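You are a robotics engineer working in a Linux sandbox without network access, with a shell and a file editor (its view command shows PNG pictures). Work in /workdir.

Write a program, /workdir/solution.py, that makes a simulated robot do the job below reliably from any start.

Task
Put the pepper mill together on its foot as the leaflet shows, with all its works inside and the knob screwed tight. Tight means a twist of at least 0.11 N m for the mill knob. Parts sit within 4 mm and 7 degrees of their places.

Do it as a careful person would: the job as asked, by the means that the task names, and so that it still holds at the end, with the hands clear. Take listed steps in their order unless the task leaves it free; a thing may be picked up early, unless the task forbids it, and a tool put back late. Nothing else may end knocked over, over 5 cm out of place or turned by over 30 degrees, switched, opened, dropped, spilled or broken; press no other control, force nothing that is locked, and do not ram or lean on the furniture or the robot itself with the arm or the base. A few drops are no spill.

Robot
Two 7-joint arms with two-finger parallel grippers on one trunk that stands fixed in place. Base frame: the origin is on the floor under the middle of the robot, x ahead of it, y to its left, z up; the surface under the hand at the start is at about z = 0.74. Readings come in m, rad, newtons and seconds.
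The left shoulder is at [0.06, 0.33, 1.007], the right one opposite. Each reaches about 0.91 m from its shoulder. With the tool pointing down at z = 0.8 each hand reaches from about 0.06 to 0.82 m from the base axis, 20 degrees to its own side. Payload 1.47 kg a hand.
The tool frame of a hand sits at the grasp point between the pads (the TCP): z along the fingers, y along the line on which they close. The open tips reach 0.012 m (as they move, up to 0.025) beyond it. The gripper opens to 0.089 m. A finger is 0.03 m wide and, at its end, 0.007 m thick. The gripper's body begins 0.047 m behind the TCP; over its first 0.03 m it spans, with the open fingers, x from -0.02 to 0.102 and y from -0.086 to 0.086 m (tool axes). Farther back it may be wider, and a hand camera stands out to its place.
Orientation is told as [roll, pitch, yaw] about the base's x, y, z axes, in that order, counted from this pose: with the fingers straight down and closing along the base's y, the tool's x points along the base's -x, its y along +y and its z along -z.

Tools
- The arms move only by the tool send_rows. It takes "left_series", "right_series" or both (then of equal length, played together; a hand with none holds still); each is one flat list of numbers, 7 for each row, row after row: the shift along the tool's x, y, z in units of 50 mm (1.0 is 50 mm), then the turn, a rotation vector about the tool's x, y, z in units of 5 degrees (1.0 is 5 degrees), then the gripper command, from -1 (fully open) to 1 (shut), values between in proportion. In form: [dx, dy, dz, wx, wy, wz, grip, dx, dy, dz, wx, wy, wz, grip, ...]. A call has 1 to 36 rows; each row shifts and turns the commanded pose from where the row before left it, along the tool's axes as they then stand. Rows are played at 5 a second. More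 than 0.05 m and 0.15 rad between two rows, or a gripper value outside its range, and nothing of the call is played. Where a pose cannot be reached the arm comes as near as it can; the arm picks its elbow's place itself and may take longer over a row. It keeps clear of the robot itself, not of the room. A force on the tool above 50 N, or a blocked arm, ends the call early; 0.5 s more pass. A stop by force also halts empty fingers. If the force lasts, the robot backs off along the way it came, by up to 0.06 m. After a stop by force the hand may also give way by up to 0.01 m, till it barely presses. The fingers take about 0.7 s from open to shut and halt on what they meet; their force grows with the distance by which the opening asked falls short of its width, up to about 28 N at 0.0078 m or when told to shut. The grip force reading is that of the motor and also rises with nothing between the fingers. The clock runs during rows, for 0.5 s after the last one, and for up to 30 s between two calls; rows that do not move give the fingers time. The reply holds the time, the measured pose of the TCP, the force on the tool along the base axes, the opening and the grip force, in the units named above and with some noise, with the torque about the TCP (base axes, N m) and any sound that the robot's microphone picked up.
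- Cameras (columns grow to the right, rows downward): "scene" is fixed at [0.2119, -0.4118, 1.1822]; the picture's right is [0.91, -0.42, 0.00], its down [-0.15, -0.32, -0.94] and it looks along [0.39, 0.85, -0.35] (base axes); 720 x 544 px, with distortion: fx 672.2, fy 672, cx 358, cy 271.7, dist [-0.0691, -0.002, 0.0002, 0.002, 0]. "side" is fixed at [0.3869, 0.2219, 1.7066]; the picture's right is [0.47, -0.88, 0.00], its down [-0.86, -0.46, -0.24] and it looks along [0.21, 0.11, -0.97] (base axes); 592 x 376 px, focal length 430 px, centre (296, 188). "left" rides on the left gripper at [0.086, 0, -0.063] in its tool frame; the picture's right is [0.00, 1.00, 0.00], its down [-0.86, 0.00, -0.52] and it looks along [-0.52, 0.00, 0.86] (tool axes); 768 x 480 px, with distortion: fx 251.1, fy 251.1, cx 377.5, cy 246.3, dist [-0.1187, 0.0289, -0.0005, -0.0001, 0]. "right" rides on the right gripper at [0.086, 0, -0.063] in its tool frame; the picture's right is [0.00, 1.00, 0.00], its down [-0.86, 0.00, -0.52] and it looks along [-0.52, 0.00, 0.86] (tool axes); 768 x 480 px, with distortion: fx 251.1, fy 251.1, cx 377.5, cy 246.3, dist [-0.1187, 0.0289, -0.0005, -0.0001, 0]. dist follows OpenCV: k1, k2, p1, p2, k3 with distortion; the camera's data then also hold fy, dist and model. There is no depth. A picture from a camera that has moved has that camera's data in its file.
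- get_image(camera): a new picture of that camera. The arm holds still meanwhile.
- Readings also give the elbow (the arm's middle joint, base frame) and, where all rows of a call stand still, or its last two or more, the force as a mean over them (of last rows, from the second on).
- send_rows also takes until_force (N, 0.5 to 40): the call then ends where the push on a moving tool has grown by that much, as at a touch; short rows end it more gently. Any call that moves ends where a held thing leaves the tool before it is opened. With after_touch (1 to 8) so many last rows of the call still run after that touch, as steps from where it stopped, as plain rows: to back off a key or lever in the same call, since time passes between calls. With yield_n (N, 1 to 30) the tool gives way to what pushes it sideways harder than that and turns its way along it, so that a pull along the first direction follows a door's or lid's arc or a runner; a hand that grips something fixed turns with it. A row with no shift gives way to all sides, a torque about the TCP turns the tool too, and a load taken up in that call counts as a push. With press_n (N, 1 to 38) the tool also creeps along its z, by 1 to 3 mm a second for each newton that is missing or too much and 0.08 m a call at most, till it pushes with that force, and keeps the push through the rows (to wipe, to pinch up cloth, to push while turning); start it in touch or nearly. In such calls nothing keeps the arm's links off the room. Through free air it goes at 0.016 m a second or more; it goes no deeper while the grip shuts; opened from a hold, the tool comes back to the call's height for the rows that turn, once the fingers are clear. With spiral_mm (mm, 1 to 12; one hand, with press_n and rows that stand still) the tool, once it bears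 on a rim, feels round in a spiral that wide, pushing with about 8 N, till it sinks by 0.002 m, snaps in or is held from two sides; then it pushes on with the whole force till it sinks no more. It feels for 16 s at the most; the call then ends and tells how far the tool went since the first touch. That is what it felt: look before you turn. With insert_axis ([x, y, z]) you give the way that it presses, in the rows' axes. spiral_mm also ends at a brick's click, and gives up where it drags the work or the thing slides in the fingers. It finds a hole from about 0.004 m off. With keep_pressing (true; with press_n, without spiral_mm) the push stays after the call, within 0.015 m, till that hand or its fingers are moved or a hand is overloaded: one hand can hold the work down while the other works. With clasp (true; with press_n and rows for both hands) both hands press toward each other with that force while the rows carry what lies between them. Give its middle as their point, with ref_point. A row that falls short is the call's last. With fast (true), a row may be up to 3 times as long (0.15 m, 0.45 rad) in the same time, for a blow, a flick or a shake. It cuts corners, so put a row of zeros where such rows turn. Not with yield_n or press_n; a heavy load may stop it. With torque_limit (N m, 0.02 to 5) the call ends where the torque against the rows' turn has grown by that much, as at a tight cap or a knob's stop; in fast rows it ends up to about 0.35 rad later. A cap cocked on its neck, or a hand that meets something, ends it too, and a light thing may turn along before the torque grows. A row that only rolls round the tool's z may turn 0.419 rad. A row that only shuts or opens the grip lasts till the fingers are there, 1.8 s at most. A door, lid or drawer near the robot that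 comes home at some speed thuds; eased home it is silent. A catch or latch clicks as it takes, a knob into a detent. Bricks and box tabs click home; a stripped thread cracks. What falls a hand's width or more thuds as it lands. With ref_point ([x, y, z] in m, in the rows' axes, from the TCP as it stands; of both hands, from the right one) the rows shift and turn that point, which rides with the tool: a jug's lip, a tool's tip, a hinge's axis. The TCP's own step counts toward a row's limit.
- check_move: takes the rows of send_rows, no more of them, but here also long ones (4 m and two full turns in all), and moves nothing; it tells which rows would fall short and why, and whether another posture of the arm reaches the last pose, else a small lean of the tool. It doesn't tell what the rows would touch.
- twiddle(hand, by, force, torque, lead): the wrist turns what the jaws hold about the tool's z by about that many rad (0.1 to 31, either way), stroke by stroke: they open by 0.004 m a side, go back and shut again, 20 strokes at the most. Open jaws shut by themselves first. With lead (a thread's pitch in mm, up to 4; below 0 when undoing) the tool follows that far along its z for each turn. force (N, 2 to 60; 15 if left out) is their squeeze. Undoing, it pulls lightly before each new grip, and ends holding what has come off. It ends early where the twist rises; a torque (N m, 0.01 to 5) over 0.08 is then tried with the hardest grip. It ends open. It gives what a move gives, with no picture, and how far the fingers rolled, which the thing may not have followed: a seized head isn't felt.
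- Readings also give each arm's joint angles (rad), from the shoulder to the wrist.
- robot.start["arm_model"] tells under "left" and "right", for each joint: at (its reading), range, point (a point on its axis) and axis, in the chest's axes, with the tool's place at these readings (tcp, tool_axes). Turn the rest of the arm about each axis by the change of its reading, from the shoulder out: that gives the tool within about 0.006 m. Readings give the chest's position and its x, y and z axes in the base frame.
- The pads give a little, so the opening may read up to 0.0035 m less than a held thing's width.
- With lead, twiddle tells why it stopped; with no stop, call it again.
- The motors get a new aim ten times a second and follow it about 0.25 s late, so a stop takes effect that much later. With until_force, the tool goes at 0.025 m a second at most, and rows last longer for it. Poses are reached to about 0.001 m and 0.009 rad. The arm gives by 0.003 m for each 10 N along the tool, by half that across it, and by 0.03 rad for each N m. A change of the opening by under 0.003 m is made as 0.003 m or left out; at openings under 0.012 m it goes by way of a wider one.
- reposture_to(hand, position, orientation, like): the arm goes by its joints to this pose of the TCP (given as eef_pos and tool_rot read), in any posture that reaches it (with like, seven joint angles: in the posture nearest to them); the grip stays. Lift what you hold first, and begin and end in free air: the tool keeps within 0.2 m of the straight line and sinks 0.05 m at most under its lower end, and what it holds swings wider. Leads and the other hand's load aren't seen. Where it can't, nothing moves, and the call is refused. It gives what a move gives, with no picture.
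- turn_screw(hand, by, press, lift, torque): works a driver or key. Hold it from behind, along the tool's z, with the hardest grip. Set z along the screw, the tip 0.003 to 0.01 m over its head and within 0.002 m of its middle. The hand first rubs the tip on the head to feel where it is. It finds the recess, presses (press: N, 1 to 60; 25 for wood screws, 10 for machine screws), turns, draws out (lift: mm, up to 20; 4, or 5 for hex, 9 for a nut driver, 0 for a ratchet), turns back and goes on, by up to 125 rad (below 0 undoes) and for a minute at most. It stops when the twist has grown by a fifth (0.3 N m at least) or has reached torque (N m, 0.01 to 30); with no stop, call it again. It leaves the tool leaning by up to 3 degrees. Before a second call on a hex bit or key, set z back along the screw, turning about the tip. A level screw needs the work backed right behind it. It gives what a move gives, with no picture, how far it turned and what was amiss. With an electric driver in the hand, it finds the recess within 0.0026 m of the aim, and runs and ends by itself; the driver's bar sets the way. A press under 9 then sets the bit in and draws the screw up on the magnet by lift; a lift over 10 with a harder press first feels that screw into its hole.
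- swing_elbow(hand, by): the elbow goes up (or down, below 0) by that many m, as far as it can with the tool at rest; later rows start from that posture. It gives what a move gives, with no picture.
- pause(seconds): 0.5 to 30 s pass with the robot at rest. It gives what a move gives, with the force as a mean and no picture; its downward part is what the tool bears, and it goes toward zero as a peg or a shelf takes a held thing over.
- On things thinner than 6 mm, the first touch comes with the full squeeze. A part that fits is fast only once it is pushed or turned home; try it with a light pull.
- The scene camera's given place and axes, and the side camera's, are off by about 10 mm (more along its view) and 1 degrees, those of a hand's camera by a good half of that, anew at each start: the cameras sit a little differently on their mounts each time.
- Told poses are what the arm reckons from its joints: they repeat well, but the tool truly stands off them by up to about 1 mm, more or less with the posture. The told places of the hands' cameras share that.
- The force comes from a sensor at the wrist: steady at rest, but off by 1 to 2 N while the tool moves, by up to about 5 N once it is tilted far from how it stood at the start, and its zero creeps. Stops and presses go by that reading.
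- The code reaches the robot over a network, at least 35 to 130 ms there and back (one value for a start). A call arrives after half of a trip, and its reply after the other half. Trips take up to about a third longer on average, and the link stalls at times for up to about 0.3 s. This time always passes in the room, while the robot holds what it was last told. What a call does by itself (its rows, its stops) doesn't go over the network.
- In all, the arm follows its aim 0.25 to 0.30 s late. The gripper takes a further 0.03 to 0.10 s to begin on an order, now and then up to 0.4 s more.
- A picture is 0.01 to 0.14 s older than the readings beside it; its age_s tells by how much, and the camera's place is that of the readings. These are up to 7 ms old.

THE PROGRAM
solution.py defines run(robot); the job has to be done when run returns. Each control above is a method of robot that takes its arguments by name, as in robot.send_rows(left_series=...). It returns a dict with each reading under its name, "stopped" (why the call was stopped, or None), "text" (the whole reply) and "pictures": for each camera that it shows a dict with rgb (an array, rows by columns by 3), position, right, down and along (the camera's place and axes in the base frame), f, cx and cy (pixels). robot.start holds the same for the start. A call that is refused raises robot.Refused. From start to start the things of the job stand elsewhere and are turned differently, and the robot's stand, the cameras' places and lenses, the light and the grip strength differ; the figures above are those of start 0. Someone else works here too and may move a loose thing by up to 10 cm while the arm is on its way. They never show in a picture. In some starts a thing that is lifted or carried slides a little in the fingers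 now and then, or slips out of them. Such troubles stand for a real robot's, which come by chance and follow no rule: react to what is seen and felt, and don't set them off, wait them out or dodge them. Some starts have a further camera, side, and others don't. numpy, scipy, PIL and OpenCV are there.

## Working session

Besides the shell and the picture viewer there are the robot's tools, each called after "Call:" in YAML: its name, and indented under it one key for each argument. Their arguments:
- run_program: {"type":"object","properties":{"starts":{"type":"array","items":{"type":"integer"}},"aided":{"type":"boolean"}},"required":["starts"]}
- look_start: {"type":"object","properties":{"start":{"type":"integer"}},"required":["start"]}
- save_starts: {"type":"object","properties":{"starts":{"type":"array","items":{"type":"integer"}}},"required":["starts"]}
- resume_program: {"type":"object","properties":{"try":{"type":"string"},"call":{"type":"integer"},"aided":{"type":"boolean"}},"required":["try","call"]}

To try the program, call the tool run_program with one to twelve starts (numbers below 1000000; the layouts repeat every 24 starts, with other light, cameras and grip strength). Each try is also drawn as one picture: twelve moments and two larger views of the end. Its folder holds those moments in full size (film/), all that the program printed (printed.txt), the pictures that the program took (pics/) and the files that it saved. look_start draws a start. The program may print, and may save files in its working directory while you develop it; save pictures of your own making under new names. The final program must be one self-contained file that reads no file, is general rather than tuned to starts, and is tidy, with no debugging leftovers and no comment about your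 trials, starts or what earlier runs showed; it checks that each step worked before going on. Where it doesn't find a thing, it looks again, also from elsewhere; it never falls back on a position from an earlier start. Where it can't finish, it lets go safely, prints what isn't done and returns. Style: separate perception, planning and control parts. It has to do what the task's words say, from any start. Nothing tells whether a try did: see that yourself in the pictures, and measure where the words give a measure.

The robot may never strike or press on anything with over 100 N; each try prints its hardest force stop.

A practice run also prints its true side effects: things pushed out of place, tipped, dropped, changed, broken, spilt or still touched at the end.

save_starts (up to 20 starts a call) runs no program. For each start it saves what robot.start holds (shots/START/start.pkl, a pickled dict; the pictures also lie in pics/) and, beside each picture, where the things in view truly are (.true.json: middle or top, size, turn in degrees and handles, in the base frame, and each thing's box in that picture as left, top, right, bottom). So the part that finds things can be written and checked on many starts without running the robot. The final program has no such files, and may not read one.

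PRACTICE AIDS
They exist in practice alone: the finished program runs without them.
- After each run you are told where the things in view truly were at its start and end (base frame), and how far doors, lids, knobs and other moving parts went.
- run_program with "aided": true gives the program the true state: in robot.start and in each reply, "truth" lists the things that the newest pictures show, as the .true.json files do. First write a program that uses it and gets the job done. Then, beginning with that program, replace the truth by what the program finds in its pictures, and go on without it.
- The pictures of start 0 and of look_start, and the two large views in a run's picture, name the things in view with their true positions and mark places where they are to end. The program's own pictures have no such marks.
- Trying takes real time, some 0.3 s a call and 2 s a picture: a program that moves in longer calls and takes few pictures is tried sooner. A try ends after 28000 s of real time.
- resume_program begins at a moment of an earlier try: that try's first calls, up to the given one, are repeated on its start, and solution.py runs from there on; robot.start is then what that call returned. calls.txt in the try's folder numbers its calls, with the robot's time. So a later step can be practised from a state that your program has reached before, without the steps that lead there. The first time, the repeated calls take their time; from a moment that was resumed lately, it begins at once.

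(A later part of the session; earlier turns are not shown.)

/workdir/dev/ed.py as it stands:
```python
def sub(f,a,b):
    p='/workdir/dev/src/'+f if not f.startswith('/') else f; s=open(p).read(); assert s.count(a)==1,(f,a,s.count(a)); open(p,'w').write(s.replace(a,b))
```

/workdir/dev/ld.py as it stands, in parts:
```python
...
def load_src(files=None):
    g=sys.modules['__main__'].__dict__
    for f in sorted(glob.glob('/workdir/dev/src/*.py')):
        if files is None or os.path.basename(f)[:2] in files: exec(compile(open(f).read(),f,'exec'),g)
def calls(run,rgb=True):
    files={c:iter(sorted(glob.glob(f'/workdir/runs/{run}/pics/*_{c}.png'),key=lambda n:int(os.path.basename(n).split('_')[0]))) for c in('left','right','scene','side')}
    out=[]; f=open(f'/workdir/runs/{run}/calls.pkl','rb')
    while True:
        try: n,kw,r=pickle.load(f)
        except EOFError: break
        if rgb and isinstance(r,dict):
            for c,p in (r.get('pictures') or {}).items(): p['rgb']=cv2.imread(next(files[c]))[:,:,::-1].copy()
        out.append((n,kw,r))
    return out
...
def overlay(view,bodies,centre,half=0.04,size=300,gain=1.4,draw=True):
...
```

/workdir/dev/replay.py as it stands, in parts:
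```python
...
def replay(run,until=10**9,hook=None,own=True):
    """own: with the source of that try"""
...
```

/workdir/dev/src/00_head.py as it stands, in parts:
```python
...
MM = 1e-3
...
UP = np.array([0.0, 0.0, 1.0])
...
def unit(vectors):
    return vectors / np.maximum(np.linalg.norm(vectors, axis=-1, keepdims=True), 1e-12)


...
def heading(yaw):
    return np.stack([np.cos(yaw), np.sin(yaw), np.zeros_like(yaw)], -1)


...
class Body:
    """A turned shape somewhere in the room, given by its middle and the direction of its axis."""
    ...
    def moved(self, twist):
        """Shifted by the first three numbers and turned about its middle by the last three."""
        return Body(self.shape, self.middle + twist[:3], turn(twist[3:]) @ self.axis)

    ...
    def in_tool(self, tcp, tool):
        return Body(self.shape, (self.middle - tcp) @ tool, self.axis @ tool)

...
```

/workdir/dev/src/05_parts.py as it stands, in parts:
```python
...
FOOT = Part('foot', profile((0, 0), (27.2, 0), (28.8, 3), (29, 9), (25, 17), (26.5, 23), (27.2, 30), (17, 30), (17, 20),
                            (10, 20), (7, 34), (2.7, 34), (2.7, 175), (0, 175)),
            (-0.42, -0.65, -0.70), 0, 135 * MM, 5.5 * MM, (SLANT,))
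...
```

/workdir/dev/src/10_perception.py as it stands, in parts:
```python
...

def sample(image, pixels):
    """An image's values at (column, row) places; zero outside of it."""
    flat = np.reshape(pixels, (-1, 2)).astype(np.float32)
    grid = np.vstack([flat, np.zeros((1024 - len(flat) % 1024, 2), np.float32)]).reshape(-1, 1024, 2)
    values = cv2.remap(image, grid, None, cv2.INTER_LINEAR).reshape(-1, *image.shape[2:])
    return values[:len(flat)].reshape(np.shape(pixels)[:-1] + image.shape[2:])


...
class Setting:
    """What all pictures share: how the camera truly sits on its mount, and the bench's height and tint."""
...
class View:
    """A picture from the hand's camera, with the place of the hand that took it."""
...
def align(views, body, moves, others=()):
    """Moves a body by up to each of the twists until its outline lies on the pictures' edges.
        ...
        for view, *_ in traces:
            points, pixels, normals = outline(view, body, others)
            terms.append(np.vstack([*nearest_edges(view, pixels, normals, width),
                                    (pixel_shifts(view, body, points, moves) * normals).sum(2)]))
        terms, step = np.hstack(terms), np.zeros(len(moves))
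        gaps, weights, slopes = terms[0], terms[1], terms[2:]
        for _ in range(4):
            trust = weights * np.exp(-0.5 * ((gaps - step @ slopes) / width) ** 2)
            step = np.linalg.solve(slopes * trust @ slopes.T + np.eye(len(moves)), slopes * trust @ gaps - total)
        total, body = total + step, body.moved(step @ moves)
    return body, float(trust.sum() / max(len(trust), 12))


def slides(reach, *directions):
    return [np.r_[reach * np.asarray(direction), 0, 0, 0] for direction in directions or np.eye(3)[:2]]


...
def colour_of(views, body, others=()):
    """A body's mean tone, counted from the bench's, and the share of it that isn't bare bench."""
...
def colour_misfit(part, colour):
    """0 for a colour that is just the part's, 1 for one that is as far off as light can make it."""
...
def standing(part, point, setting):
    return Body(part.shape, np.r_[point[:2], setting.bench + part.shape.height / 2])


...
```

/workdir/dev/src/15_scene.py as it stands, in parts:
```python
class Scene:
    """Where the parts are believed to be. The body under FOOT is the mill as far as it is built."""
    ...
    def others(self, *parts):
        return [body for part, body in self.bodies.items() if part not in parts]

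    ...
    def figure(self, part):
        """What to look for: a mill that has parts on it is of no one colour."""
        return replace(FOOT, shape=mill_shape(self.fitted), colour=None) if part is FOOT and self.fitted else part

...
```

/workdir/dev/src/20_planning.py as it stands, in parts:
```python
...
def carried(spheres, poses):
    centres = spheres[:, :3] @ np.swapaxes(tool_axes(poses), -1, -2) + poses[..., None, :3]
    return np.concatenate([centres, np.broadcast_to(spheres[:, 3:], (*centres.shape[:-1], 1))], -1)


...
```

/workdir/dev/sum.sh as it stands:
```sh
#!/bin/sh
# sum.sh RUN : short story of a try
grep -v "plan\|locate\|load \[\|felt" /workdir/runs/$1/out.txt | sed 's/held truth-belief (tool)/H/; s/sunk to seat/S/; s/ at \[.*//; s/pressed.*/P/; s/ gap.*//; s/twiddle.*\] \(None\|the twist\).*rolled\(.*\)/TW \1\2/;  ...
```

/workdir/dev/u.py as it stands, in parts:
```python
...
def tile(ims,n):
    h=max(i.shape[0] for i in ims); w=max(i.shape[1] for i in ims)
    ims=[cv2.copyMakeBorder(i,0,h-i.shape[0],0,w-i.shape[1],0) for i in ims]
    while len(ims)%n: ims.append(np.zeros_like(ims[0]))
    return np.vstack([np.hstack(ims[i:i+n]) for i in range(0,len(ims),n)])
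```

```bash
cd /workdir; for s in 100 101 102 105; do echo "== $s"; sh dev/sum.sh 020_start$s | grep -n "TROUBLE\|tilt [2-9]\|TW" | cut -c1-900; done
```

```text
== 100
4:[54]  take spring TROUBLE what was between the fingers was not as wide as the spring
8:[150]  take barrel H [ 1.3 -0.7 -0.3] S + -1.39 H [-0.2 -1.1 -0. ] tilt 2
11:[215]  take head H [0.3 0.5 0.3] S + 3.99 P H [0.6 0. 0.6] S + 4.38 P H [0.4 0.4 0.2] tilt 1 S + 5.18 P H [0.6 0.1 0.5] tilt 1 S + 4.39 P H [0.2 0.7 0.8] tilt 1 S + 3.48 H [-0.1 0.5 0.5] S + 3.78 P H [1. 0.4 0.6] S + 4.21 P H [0.6 0.7 1. ] tilt 1 TROUBLE the head does not go down to its seat H [1. 0.7 1.2] tilt 1 H [ 1.8 -0.2 0.7] tilt 24 H [0.7 0.8 0.9] tilt 1 H [ 1.3 -0.9 1.4] tilt 21 H [ 0.9 -1.2 0.4] tilt 21 H [-0.1 -0.8 0.2] tilt 21 H [-0.9 -0.3 1.2] tilt 14 H [-0.2 -1. 0.8] tilt 1 S + 44.73 P S + 3.33 H [ 0.2 -0.7 0.7]
13:[309]  take knob H [-2.2 1.7 2.6] P P TW None: 17.104', 'strokes: 6'] TW the twist: 16.808', 'strokes: 8', 'stopped: the twist at the wrist rose to the torque asked for'] cpu 27.3 calls 348
== 101
4:[54]  take spring H [-1.3 -0.7 -0.4] tilt 2 S + -0.68 H [-0.8 -0.6 0.1] tilt 3
6:[98]  take maple band TROUBLE the maple band is not where it was
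11:[205]  take head TROUBLE the left hand did not get where it should: stopped in row 7 (left hand): the held thing left the tool; the commanded pose is now the measured one
15:[288]  take knob H [-2.9 0.7 2.7] P P TW None: 17.104', 'strokes: 6'] TW None: 18.85', 'strokes: 7'] TW the twist: 0.82', 'strokes: 2', 'stopped: the twist at the wrist rose to the torque asked for'] cpu 28.21 calls 327
== 102
3:[31]  take ring burr H [-1.1 -1.2 1.6] S + 1.0 H [-1.6 -1. 1.3] tilt 2
6:[97]  take maple band TROUBLE the left hand did not get where it should: stopped in row 17 (left hand): the held thing left the tool; the commanded pose is now the measured one
7:[124]  take maple band H [ 2.1 -0.8 2.2] tilt 3 S + 9.0 P H [ 2.5 -0.2 2.2] tilt 1
9:[169]  take collar H [ 1.3 3.4 -1.6] tilt 1 S + 6.54 P H [ 1. 2.7 -0.9] tilt 2
13:[254]  take knob H [ 3.8 1.3 -3.7] P P TW None: 17.104', 'strokes: 6'] TW the twist: 15.743', 'strokes: 8', 'stopped: the twist at the wrist rose to the torque asked for'] cpu 24.34 calls 292
== 105
3:[31]  take ring burr TROUBLE the left hand did not get where it should: stopped in row 8 (left hand): the held thing left the tool; the commanded pose is now the measured one
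11:[212]  take head H [-1.5 -0.2 4.4] tilt 2 S + 7.28 P H [-2.1 -0.3 4.1] tilt 1 S + 7.48 P H [-2.1 -0.3 4.2] tilt 2 S + 7.11 P H [-2.2 -0.1 4.4] tilt 2 S + 7.34 P H [-1.9 -0.3 4.5] tilt 2 S + 7.57 P H [-1.8 -0.5 3.5] tilt 2 S + 8.37 P H [-1.3 -0.5 3.9] tilt 2 S + 8.37 P H [-2.1 -0.4 3.9] tilt 2 TROUBLE the head does not go down to its seat H [-1.3 0.8 3.2] tilt 2 H [-2.4 -0.6 3.5] tilt 24 H [-1.2 -0.1 3.3] tilt 2 H [-0.7 -0.7 3.6] tilt 22 TROUBLE the left hand did not get where it should: stopped in row 7 (left hand): the held thing left the tool; the commanded pose is now the measured one cpu 22.88 calls 273
```

```bash
cd /workdir; cat > dev/story.py <<'E'
import sys; sys.path.insert(0,'/workdir/dev')
from ld import *
run,name,a,b=sys.argv[1],sys.argv[2],int(sys.argv[3]),int(sys.argv[4])
C=calls(run,False)
for i in range(a,min(b+1,len(C))):
    n,kw,r=C[i]
    if isinstance(r,str): print(i,r[:100]); continue
    T=[t for t in r.get('truth') or [] if name in t['name'] and 'clamp' not in t['name'] and 'cork' not in t['name']]
    if n=='get_image': print(i,'   img',[(t['centre'],t['tilt']) for t in T])
    else:
        extra=[l for l in r['text'].split('\n') if not l.startswith(('left','right','chest','t:'))]
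        print(i,'%.1f'%r['t'],np.array(r['left_eef_pos'])*1e3,'gap %.1f'%(r['left_finger_gap']*1e3),np.array(r['left_contact_force']),str(extra)[:110] if extra else '')
E
python3 dev/story.py 020_start101 head 212 220; python3 dev/story.py 020_start102 band 104 112;  python3 dev/story.py 020_start105 burr 38 46; python3 dev/story.py 020_start100 spring 54 66; python3 dev/story.py 020_start100 head 222 232; grep -A12 "^\[215\]" runs/020_start100/out.txt
```

```text
212 465.6 [569.6 505.6 767.8] gap 72.4 [0.2 0.2 0.1] 
213 467.3 [569.6 505.6 767.8] gap 56.0 [0.1 0.  0.4] 
214    img [([0.57, 0.507, 0.759], 0)]
215 469.0 [569.4 505.5 797.2] gap 56.0 [ 0.3  0.2 -0.2] 
216 471.2 [569.2 506.  907.4] gap 0.0 [0.3 0.4 0.1] ['heard: thud', 'stopped in row 7 (left hand): the held thing left the tool; the commanded pose is now the mea
217 472.4 [569.4 506.  907.8] gap 16.0 [0.4 0.5 0.2] 
218 474.4 [568.9 505.5 999.8] gap 16.0 [0.  0.1 0.2] 
219 476.2 [641.  479.6 999.7] gap 16.0 [0.1 0.2 0.1] 
220    img [([0.585, 0.466, 0.759], 0)]
104 216.9 [668.3 430.1 767.5] gap 72.8 [ 1.  -0.1 -0.5] 
105 218.4 [668.3 430.1 767.4] gap 56.8 [ 0.9  0.  -0.5] 
106    img [([0.667, 0.436, 0.746], 0)]
107 220.1 [668.2 430.2 797.5] gap 56.8 [ 0.9 -0.1 -0.9] 
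108 224.5 [592.2 325.5 978.2] gap 3.6 [ 0.5  0.2 -0.8] ['heard: thud', 'stopped in row 17 (left hand): the held thing left the tool; the commanded pose is now the me
109 225.5 [592.2 325.7 978.3] gap 19.9 [ 0.7  0.2 -0.5] 
110 226.8 [592.1 325.4 999.5] gap 19.9 [ 0.8  0.2 -0.7] 
111 234.2 [ 640.7  480.4 1000.1] gap 19.9 [ 0.3  0.  -0.1] 
112    img [([0.591, 0.334, 0.746], 0)]
38 76.2 [740.1 280.3 777.7] gap 47.9 [ 0.1  0.  -0.3] 
39 77.2 [740.1 280.3 777.9] gap 31.9 [ 0.2 -0.1  0. ] 
40    img [([0.742, 0.285, 0.749], 0)]
41 78.9 [739.3 280.4 808.2] gap 31.9 [-0.1  0.4 -0.8] 
42 81.5 [739.6 280.8 951.1] gap 0.0 [0.1 0.2 0. ] ['heard: thud', 'stopped in row 8 (left hand): the held thing left the tool; the commanded pose is now the mea
43 82.5 [739.6 281.  951.1] gap 16.0 [ 0.1  0.2 -0.2] 
44 84.0 [739.9 280.8 999.7] gap 16.0 [-0.3  0.2 -0.3] 
45 91.8 [648.4 465.  999.6] gap 16.0 [-0.1  0.  -0.1] 
46 93.3 [640.9 480.5 999.9] gap 16.0 [-0.1  0.  -0.1] 
54    img [([0.737, 0.138, 0.748], 0)]
55 124.7 [510.6 129.9 819.5] gap 29.7 [-0.1  0.2  0.2] 
56 129.3 [734.7 134.7 829.2] gap 29.7 [0.1 0.1 0.3] 
57    img [([0.737, 0.138, 0.748], 0)]
58 130.6 [733.4 136.1 829.3] gap 29.7 [0.2 0.3 0.2] 
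59 133.4 [732.8 136.3 784.4] gap 29.7 [0.  0.3 0.3] 
60    img [([0.736, 0.195, 0.748], 0)]
61 135.2 [730.  135.  777.9] gap 29.7 [0.  0.2 0.1] 
62 136.3 [730.  135.  777.9] gap 0.0 [0.3 0.3 0.1] 
63 137.3 [730.  134.9 777.9] gap 30.0 [0.  0.4 0.2] 
64 140.7 [730.4 134.4 999.4] gap 30.0 [0.1 0.  0.4] 
65 148.5 [659.4 408.1 999.6] gap 30.0 [0.2 0.3 0. ] 
66 151.3 [ 640.3  481.3 1000.3] gap 30.0 [ 0.  -0.2  0.1] 
222 486.1 [522.3 573.6 768.8] gap 72.1 [ 0.4 -0.1  0.1] 
223 487.8 [522.5 573.7 769.1] gap 56.4 [ 0.5 -0.3  2.9] 
224    img [([0.522, 0.574, 0.759], 0)]
225 489.5 [521.7 573.4 798.4] gap 56.4 [ 0.1 -0.1 -0.5] 
226 497.0 [524.3 193.1 966.6] gap 56.4 [ 0.3 -0.1 -0.2] 
227    img [([0.525, 0.193, 0.957], 0)]
228 498.4 [526.1 192.7 959.8] gap 56.4 [ 0.3  0.1 -0.3] 
229 500.2 [525.8 192.7 943.9] gap 56.4 [ 0.3  0.1 -0.2] 
230 507.2 [525.6 192.6 925.9] gap 56.4 [ 0.2  0.  -0.3] 
231 510.0 [525.6 192.5 899.2] gap 56.4 [ 0.3  0.2 -0.2] 
232 514.1 [525.6 192.6 890.9] gap 56.4 [0.5 0.1 0.5] ["stopped in row 18 (left hand): the force on the tool changed by as much as was asked; the commanded pose now
[215]   locate foot [524.3 191.2] by [0.3 0.1 0. ] like 0.54
[215]   plan (0.2, array([521.8, 573.6, 844.7,   0. , -37.2]), 20)
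[215] take head
[218]   locate head [522.9 571.9] by [ 1.1 -1.6  0. ] like 0.8
[221]   locate head [522.7 572.3] by [-0.2  0.3  0.9] like 0.71
[225]   load [-0.9  0.   9.3] gap 56.4
[225]   plan (0.5, array([523.9, 191.9, 967.5,  -0.1, -51.6]), 31)
[227]   held truth-belief (tool) [0.3 0.5 0.3] tilt 0 gap 56.4
[227]   locate foot [526.3 190.8] by [ 1.9 -0.5 -3. ] like 0.57
[232]   sunk to seat + 3.99 at [526.  190.7]
[233]   pressed [525.7 190.9 891.4  -0.1 -51.6] [-0.2  0.4  1.7]
[234]   held truth-belief (tool) [0.6 0.  0.6] tilt 0 gap 56.4
[234]   locate foot [526.2 191. ] by [-0.1  0.3  0. ] like 0.52
[237]   sunk to seat + 4.38 at [527.8 191.5]
[238]   pressed [527.7 192.  891.7  -0.1 -51.6] [-1.1  0.   2.4]
```

```bash
cd /workdir; cat > dev/getviews.py <<'E'
"""getviews.py RUN... : caches the views of runs (as plain data) in /tmp/views_RUN.pkl"""
import sys; sys.path.insert(0,'/workdir/dev')
from replay import *
import traceback
for run_ in sys.argv[1:]:
    W={}
    def hook(g,robot):
        ol=g['Arm'].look
        def look(s,*a):
            v=ol(s,*a); fr=[f.name for f in traceback.extract_stack()]; job=[f for f in __import__('inspect').stack() if f.function=='look'][-1].frame.f_locals['self']
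            where=[f for f in fr if f not in('look','new','<module>','replay','run','work')][-1]
            W[robot.n]=dict(where=where,pic=robot.C[robot.n][2]['pictures']['left'],tcp=v.tcp,tool=v.tool,gap=v.gap,offset=s.offset.copy(),part=job.part and job.part.name,
              load=job.load and (job.load.middle,job.load.axis),fitted=[p.name for p in job.scene.fitted],bodies={p.name:(b.middle,b.axis) for p,b in job.scene.bodies.items()},
              truth={t['name'].replace('mill ',''):(np.array(t['centre']),t['tilt']) for t in (v.truth or [])})
            return v
        g['Arm'].look=look
    J,V,R=replay(run_,hook=hook); s=J.scene.setting
    pickle.dump(((s.mount,s.bench,s.tint),W),open(f'/tmp/views_{run_}.pkl','wb')); print(run_,len(W))
E
cat >> dev/ld.py <<'E'
def cached(run):
    """views of a run with the present source: list of View with .n .where .part .load .scene .truth"""
    m=sys.modules['__main__']; (mount,bench,tint),W=pickle.load(open(f'/tmp/views_{run}.pkl','rb')); PD={p.name:p for p in m.PARTS}
    st=m.Setting(); st.mount,st.bench,st.tint=mount,bench,tint; out=[]
    for n,w in W.items():
        v=m.View(w['pic'],st,w['tcp'],w['tool'],w['gap']); v.n,v.where,v.run=n,w['where'],run; v.part=PD.get(w['part']); v.load=w['load'] and m.Body(v.part.shape,*w['load'])
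        sc=v.scene=m.Scene(); sc.setting=st; sc.fitted=[PD[k] for k in w['fitted']]; sc.bodies={PD[k]:m.Body(sc.figure(PD[k]).shape,*b) for k,b in w['bodies'].items()}
        v.truth={PD[k]:t[0]+w['offset']+[0,0,0.0005*(k=='foot')] for k,t in w['truth'].items() if k in PD}; v.tilt={PD[k]:t[1] for k,t in w['truth'].items() if k in PD}; out.append(v)
    return out
RUNS=['019_start3','019_start23']+[f'020_start{s}' for s in range(100,106)]
E
(python3 dev/getviews.py 019_start3 019_start23 020_start100 020_start101 &  python3 dev/getviews.py 020_start102 020_start103 020_start104 020_start105; wait) 2>&1 | tail -12
cat > /tmp/v.py <<'E'
import sys; sys.path.insert(0,'/workdir/dev')
from ld import *
load_src(['00','05','10','15'])
V=cached('020_start104'); ims=[]
for where in ('bring_over_shaft','lower_to_seat'):
  seen=set()
  for v in V:
    if v.where==where and v.part not in seen:
        seen.add(v.part); b=v.load.carried(v.tcp,v.tool); ims.append(overlay(v,[b],b.middle,half=0.045,size=250))
cv2.imwrite('pics/a.png',tile(ims,5))
E
python3 /tmp/v.py
```

```text
replay: KeyError('tilt')
020_start104 0
replay: KeyError('tilt')
020_start105 0
replay: KeyError('tilt')
019_start3 0
replay: KeyError('tilt')
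019_start23 0
replay: KeyError('tilt')
020_start100 0
replay: KeyError('tilt')
020_start101 0Traceback (most recent call last):
  File "/tmp/v.py", line 10, in <module>
    cv2.imwrite('pics/a.png',tile(ims,5))
                             ~~~~^^^^^^^
  File "/workdir/dev/u.py", line 29, in tile
    h=max(i.shape[0] for i in ims); w=max(i.shape[1] for i in ims)
ValueError: max() iterable argument is empty
```

View /workdir/pics/a.png

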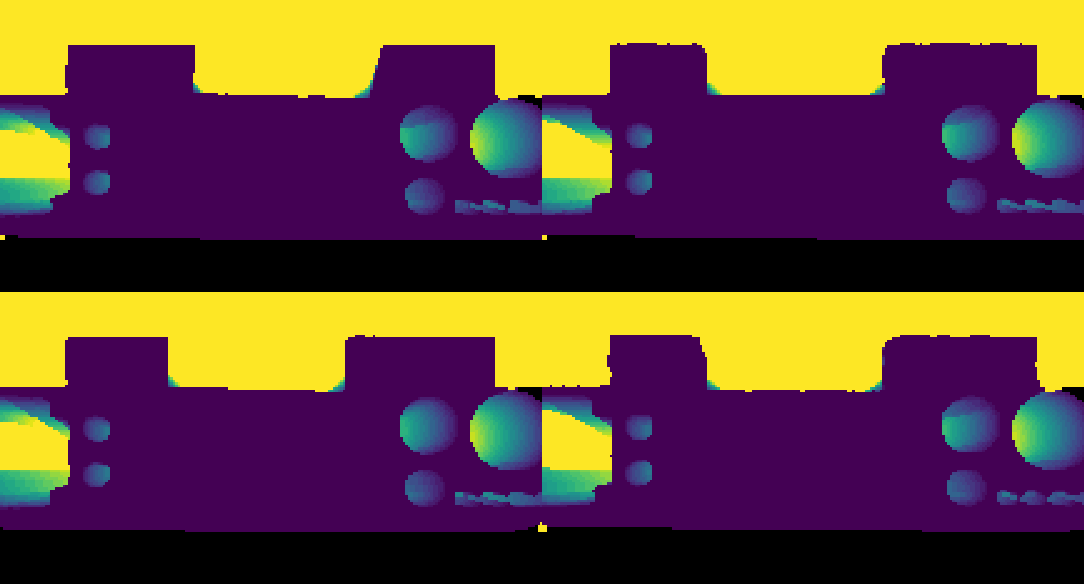

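```bash
cd /workdir; sed -i "s/(np.array(t\['centre'\]),t\['tilt'\]) for t in (v.truth or \[\])}/(np.array(t['centre']),t.get('tilt')) for t in (v.truth or []) if 'centre' in t}/" dev/getviews.py
(python3 dev/getviews.py 019_start3 019_start23 020_start100 020_start101 &  python3 dev/getviews.py 020_start102 020_start103 020_start104 020_start105; wait) 2>&1 | tail -12; python3 /tmp/v.py
```

```text
Still running in the background as job /tmp/bash_jobs.1000/03b240ca1b5a (pid 4317).
```

```bash
cd /workdir; free -m | head -2; ps aux | grep getviews | head -3 | cut -c1-150; ls -la /tmp/views_*; ls runs/020_start104/pics | head -3; ls runs/020_start104/pics | wc -l
```

```text
               total        used        free      shared  buff/cache   available
Mem:            3984        2531        1450          13         222        1452
agent     4352  0.0  0.0   1368   312 ?        R    03:55   0:00 grep getviews
-rw-r--r-- 1 agent agent      212 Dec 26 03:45 /tmp/views_019_start23.pkl
-rw-r--r-- 1 agent agent 81990771 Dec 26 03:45 /tmp/views_019_start3.pkl
-rw-r--r-- 1 agent agent      212 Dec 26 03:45 /tmp/views_020_start100.pkl
-rw-r--r-- 1 agent agent      212 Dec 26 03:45 /tmp/views_020_start101.pkl
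-rw-r--r-- 1 agent agent 89745560 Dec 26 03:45 /tmp/views_020_start102.pkl
-rw-r--r-- 1 agent agent 91964281 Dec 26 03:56 /tmp/views_020_start103.pkl
-rw-r--r-- 1 agent agent      212 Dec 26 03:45 /tmp/views_020_start104.pkl
-rw-r--r-- 1 agent agent      212 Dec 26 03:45 /tmp/views_020_start105.pkl
000_left.json
000_left.png
000_right.json
166
```

```bash
cd /workdir; kill -- -$(cat /tmp/bash_jobs.1000/03b240ca1b5a/pid); pkill -f getviews; sleep 1; for r in 019_start23 020_start100 020_start101 020_start103 020_start104 020_start105; do timeout 90 python3 dev/getviews.py $r 2>&1 | tail -2; done; python3 /tmp/v.py
```

```text
019_start23 77
the head does not go down to its seat
020_start100 95
the left hand did not get where it should: stopped in row 7 (left hand): the held thing left the tool; the commanded pose is now the measured one
020_start101 92
the collar is not where it was
020_start103 83
020_start104 79
the left hand did not get where it should: stopped in row 7 (left hand): the held thing left the tool; the commanded pose is now the measured one
020_start105 77
```

View /workdir/pics/a.png

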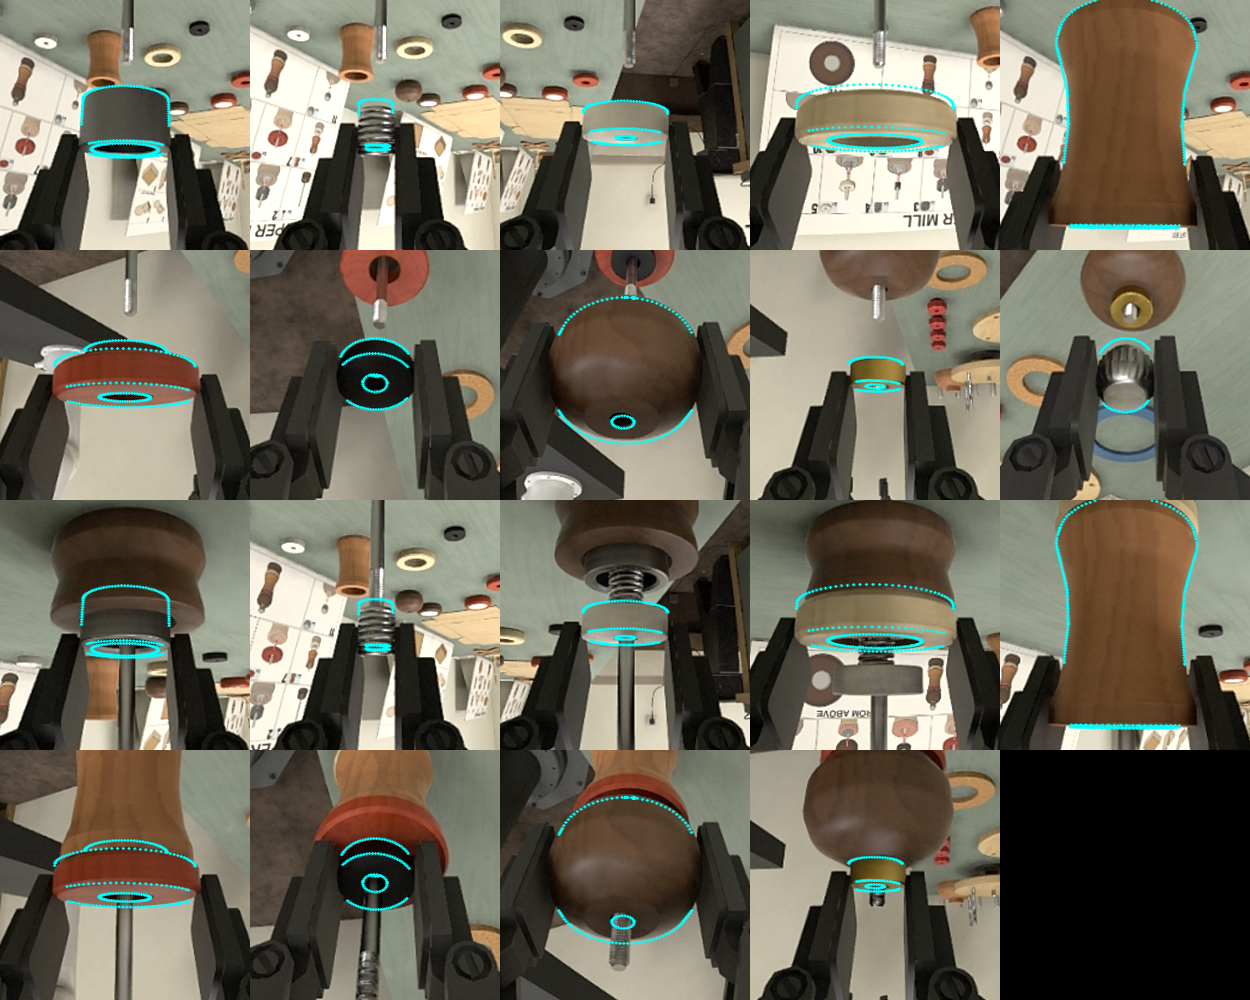

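```bash
cd /workdir; python3 - <<'E'
import sys; sys.path.insert(0,'dev')
from ed import sub
sub('10_perception.py','''            step = np.linalg.solve(slopes * trust @ slopes.T + np.eye(len(moves)), slopes * trust @ gaps - total)
''','''            doubt = 1 + DOUBT * trust.sum() / len(traces)
            step = np.linalg.solve(slopes * trust @ slopes.T + doubt * np.eye(len(moves)),
                                   slopes * trust @ gaps - doubt * total)
''')
sub('10_perception.py','''def sample(image''','''DOUBT = 0.0


def sample(image''')
E
cat > /tmp/e1.py <<'E'
import sys; sys.path.insert(0,'/workdir/dev')
from ld import *
load_src(['00','05','10','15'])
res={}
for run in RUNS:
    V=cached(run)
    for a,b,c in zip(V,V[1:],V[2:]):
        if (a.where,b.where,c.where)!=('take',)*3: continue
        gone=[p for p in c.scene.bodies if np.abs(c.scene.bodies[p].middle-b.scene.bodies[p].middle).max()>0]
        if len(gone)!=1 or gone[0] not in b.truth: continue
        p=gone[0]; o=b.scene.others(p); t=b.truth[p].copy(); t[2]=0.74+b.truth[p][2]-np.round(b.truth[p][2]-V[0].setting.bench*0,9)+p.shape.height/2
        row=[]
        for DOUBT,zr in ((0,3),(0.15,3),(0.35,3),(0.35,1.5),(1,2),(0.15,0.01)):
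            b0,_=align([a],standing(p,a.scene.bodies[p].middle,a.setting),slides(5*MM),o)
            b1,s=align([a,b],b0,slides(3*MM)+slides(zr*MM,UP),o)
            e=b.truth[p]-b1.middle; ray=unit(b1.middle-b.eye)
            row.append((e@ray*1e3,(b1.base[2]-a.setting.bench)*1e3))
        res.setdefault(p.name,[]).append(row)
    del V
for n,r in res.items():
    r=np.array(r); print('%-13s'%n,'ray mean',r[...,0].mean(0),'sd',r[...,0].std(0),'dz mean %.1f sd %.1f'%(r[:,0,1].mean(),r[:,0,1].std()))
E
timeout 550 python3 /tmp/e1.py
```

```text
foot          ray mean [ 0.33  0.03 -0.06 -0.15 -0.17 -0.22] sd [0.8  0.72 0.68 0.65 0.65 0.66] dz mean 0.5 sd 0.6
ring burr     ray mean [-0.7  -0.28 -0.24 -0.4  -0.45 -0.96] sd [1.66 0.94 0.81 0.78 0.73 0.73] dz mean 0.2 sd 1.1
spring        ray mean [-0.7  -0.3  -0.16 -0.04  0.   -0.01] sd [1.96 1.66 1.56 1.36 1.35 1.33] dz mean -0.3 sd 0.8
shaft guide   ray mean [-10.66 -10.77 -10.89 -11.03 -11.23 -12.06] sd [35.73 35.68 35.64 35.59 35.52 35.26] dz mean 0.7 sd 0.4
maple band    ray mean [1.2  1.26 1.32 1.37 1.48 0.79] sd [6.   5.94 5.89 5.84 5.8  6.42] dz mean 0.1 sd 1.1
barrel        ray mean [-0.62 -0.64 -0.66 -0.7  -0.78 -1.24] sd [0.62 0.6  0.58 0.53 0.49 0.52] dz mean 0.5 sd 0.6
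collar        ray mean [-1.42 -1.37 -1.31 -1.42 -1.26 -2.15] sd [0.8  0.73 0.66 0.63 0.51 0.67] dz mean 0.6 sd 0.4
drive disc    ray mean [-1.98 -1.8  -1.66 -1.47 -1.37 -1.33] sd [0.65 0.57 0.53 0.55 0.58 0.69] dz mean -0.5 sd 0.7
head          ray mean [ 0.28  0.16  0.02 -0.27 -0.46 -1.14] sd [0.86 0.79 0.7  0.53 0.45 0.47] dz mean 1.0 sd 0.5
brass spacer  ray mean [-0.75 -0.78 -0.78 -0.86 -0.83 -1.23] sd [1.06 0.9  0.87 0.83 0.83 0.85] dz mean 0.2 sd 0.6
knob          ray mean [-14.32 -14.4  -14.53 -14.85 -14.69 -15.45] sd [30.29 30.16 30.1  29.94 29.94 29.77] dz mean 0.7 sd 1.1
```

```bash
cd /workdir; cat > /tmp/e2.py <<'E'
import sys; sys.path.insert(0,'/workdir/dev')
from ld import *
load_src(['00','05','10','15'])
DOUBT=0.35
res={}
for run in RUNS:
    V=cached(run)
    for a,b in zip(V,V[1:]):
        if a.where!='bring_over_shaft' or b.where!='lower_to_seat' or b.part not in b.truth: continue
        p=b.part; true=(b.truth[p][2]-b.truth.get(FOOT,b.truth[p]*0+0.8275+0)[2]+0.0875-p.shape.height/2-p.seat)*1e3
        def slid(v):
            l=v.load.carried(v.tcp,v.tool); l2,s=align([v],l,slides(6*MM,l.axis),[v.scene.bodies[FOOT]]*(v is b and p is not None and 0)); return l,l2,s
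        la,la2,sa=slid(a); lb,lb2,sb=slid(b)
        m0=standing(a.scene.figure(FOOT),a.scene.bodies[FOOT].middle,a.setting)
        m1,_=align([a],m0,slides(5*MM)+slides(2*MM,UP),[la,*a.scene.others(FOOT)])
        m2,s2=align([b],m1,slides(4*MM)+slides(2*MM,UP),[lb,*a.scene.others(FOOT)])
        u=la2.in_tool(a.tcp,a.tool).carried(b.tcp,b.tool)
        f=lambda l,m:(l.base[2]-m.base[2]-p.seat)*1e3-true
        res.setdefault(p.name,[]).append([f(lb,m0),f(u,m0),f(u,m1),f(lb2,m2),(la2.middle-la.middle)[2]*1e3,sa,sb,s2])
    del V
print('old load/bench, slid/bench, slid/m1, seatview, slide, supports')
for n,r in res.items():
    r=np.array(r); print('%-13s'%n,len(r),'mean',r.mean(0).round(1),'sd',r.std(0)[:5].round(1),'min sup',r.min(0)[5:])
E
timeout 550 python3 /tmp/e2.py
```

```text
old load/bench, slid/bench, slid/m1, seatview, slide, supports
ring burr     8 mean [1.  1.3 1.2 0.6 0.3 0.5 0.3 0.7] sd [0.8 0.8 0.8 1.9 0.3] min sup [0.47 0.29 0.64]
spring        8 mean [-0.5 -0.5 -0.6 -4.6  0.1  0.5  0.5  0.7] sd [0.9 2.1 2.2 2.7 2.3] min sup [0.36 0.39 0.63]
shaft guide   8 mean [0.7 0.9 0.8 0.4 0.1 0.6 0.6 0.7] sd [0.4 0.6 0.6 0.6 0.2] min sup [0.5  0.47 0.53]
maple band    8 mean [ 1.   1.   0.9  0.3 -0.   0.5  0.5  0.6] sd [1.3 0.5 0.5 0.1 1.5] min sup [0.33 0.44 0.54]
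barrel        8 mean [1.  1.4 1.3 0.6 0.4 0.6 0.6 0.6] sd [1.3 1.2 1.1 0.5 0.4] min sup [0.47 0.43 0.41]
collar        8 mean [0.6 1.  1.  0.6 0.4 0.6 0.5 0.5] sd [0.7 0.7 0.7 0.5 0.4] min sup [0.5  0.4  0.42]
drive disc    8 mean [-0.3  0.2  0.4  0.4  0.4  0.7  0.6  0.5] sd [0.7 0.7 0.7 0.6 0.4] min sup [0.53 0.55 0.45]
head          9 mean [ 2.   1.7  1.9  1.2 -0.2  0.7  0.6  0.5] sd [1.8 0.9 1.  1.  1.2] min sup [0.55 0.46 0.43]
brass spacer  7 mean [0.5 1.  0.9 0.2 0.5 0.5 0.5 0.5] sd [0.6 0.6 0.5 0.5 0.4] min sup [0.48 0.42 0.44]
```

```bash
cd /workdir; cat > /tmp/e3.py <<'E'
import sys; sys.path.insert(0,'/workdir/dev')
from ld import *
load_src(['00','05','10','15'])
DOUBT=0.35; rng=np.random.default_rng(0)
res={}
def rec(k,v,p,b,others,moves):
    fig=v.scene.figure(p)
    for name,shift in (('true',0),('near',rng.uniform(0.008,0.015)),('far',rng.uniform(0.015,0.08))):
        b2,s=align([v],b.moved(np.r_[shift*heading(rng.uniform(0,7)),0,0,0]),moves,others); c,f=colour_of([v],b2,others)
        res.setdefault((k,name),[]).append((s,s*f,colour_misfit(fig,c)))
for run in RUNS:
    V=cached(run)
    for a,b in zip(V,V[1:]):
        if a.where in('bring_over_shaft','lower_to_seat','fit','tighten_knob') and FOOT in a.truth:
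            m=standing(a.scene.figure(FOOT),a.truth[FOOT],a.setting)
            rec('mill '+a.where[:5],a,FOOT,m,a.scene.others(FOOT)+([a.load.carried(a.tcp,a.tool)] if a.load else []),slides(5*MM)+slides(2*MM,UP))
        if a.where=='take' and b.where=='take':
            p=min(a.scene.bodies,key=lambda p:np.linalg.norm((a.scene.bodies[p].middle-a.tcp)[:2]))
            if p in a.truth and np.linalg.norm((a.truth[p]-a.tcp)[:2])<0.03: rec('part',a,p,standing(p,a.truth[p],a.setting),a.scene.others(p),slides(5*MM))
    del V
for n,r in res.items():
    r=np.array(r); q=(0,5,50) if n[1]=='true' else (50,95,100)
    print(n,len(r),'support',np.percentile(r[:,0],q),'x filled',np.percentile(r[:,1],q),'misfit',np.percentile(r[:,2],(5,50,95,100)))
E
timeout 550 python3 /tmp/e3.py
```

```text
('part', 'true') 202 support [0.34 0.42 0.61] x filled [0.15 0.3  0.59] misfit [0.05 0.48 1.78 3.88]
('part', 'near') 202 support [0.26 0.65 0.77] x filled [0.22 0.63 0.77] misfit [0.06 0.52 2.48 4.52]
('part', 'far') 202 support [0.1  0.28 0.51] x filled [0.02 0.22 0.51] misfit [ 0.29  2.9  15.3  92.02]
('mill bring', 'true') 79 support [0.49 0.54 0.66] x filled [0.49 0.54 0.65] misfit [0.   0.   0.06 0.31]
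('mill bring', 'near') 79 support [0.3  0.65 0.73] x filled [0.29 0.64 0.73] misfit [0.   0.   0.07 1.16]
('mill bring', 'far') 79 support [0.11 0.22 0.32] x filled [0.07 0.2  0.31] misfit [0.   0.   2.56 7.53]
('mill lower', 'true') 93 support [0.42 0.45 0.58] x filled [0.42 0.45 0.58] misfit [0.   0.   0.59 0.99]
('mill lower', 'near') 93 support [0.29 0.63 0.7 ] x filled [0.28 0.63 0.7 ] misfit [0.   0.   0.25 1.35]
('mill lower', 'far') 93 support [0.12 0.28 0.43] x filled [0.07 0.24 0.43] misfit [0.   0.   0.94 8.37]
('mill fit', 'true') 77 support [0.5  0.53 0.65] x filled [0.5  0.53 0.65] misfit [0. 0. 0. 0.]
('mill fit', 'near') 77 support [0.4  0.63 0.67] x filled [0.4  0.63 0.67] misfit [0. 0. 0. 0.]
('mill fit', 'far') 77 support [0.14 0.26 0.32] x filled [0.1  0.25 0.3 ] misfit [0. 0. 0. 0.]
('mill tight', 'true') 7 support [0.44 0.45 0.53] x filled [0.44 0.45 0.53] misfit [0. 0. 0. 0.]
('mill tight', 'near') 7 support [0.24 0.34 0.37] x filled [0.24 0.34 0.37] misfit [0. 0. 0. 0.]
('mill tight', 'far') 7 support [0.17 0.19 0.19] x filled [0.13 0.17 0.18] misfit [0. 0. 0. 0.]
```

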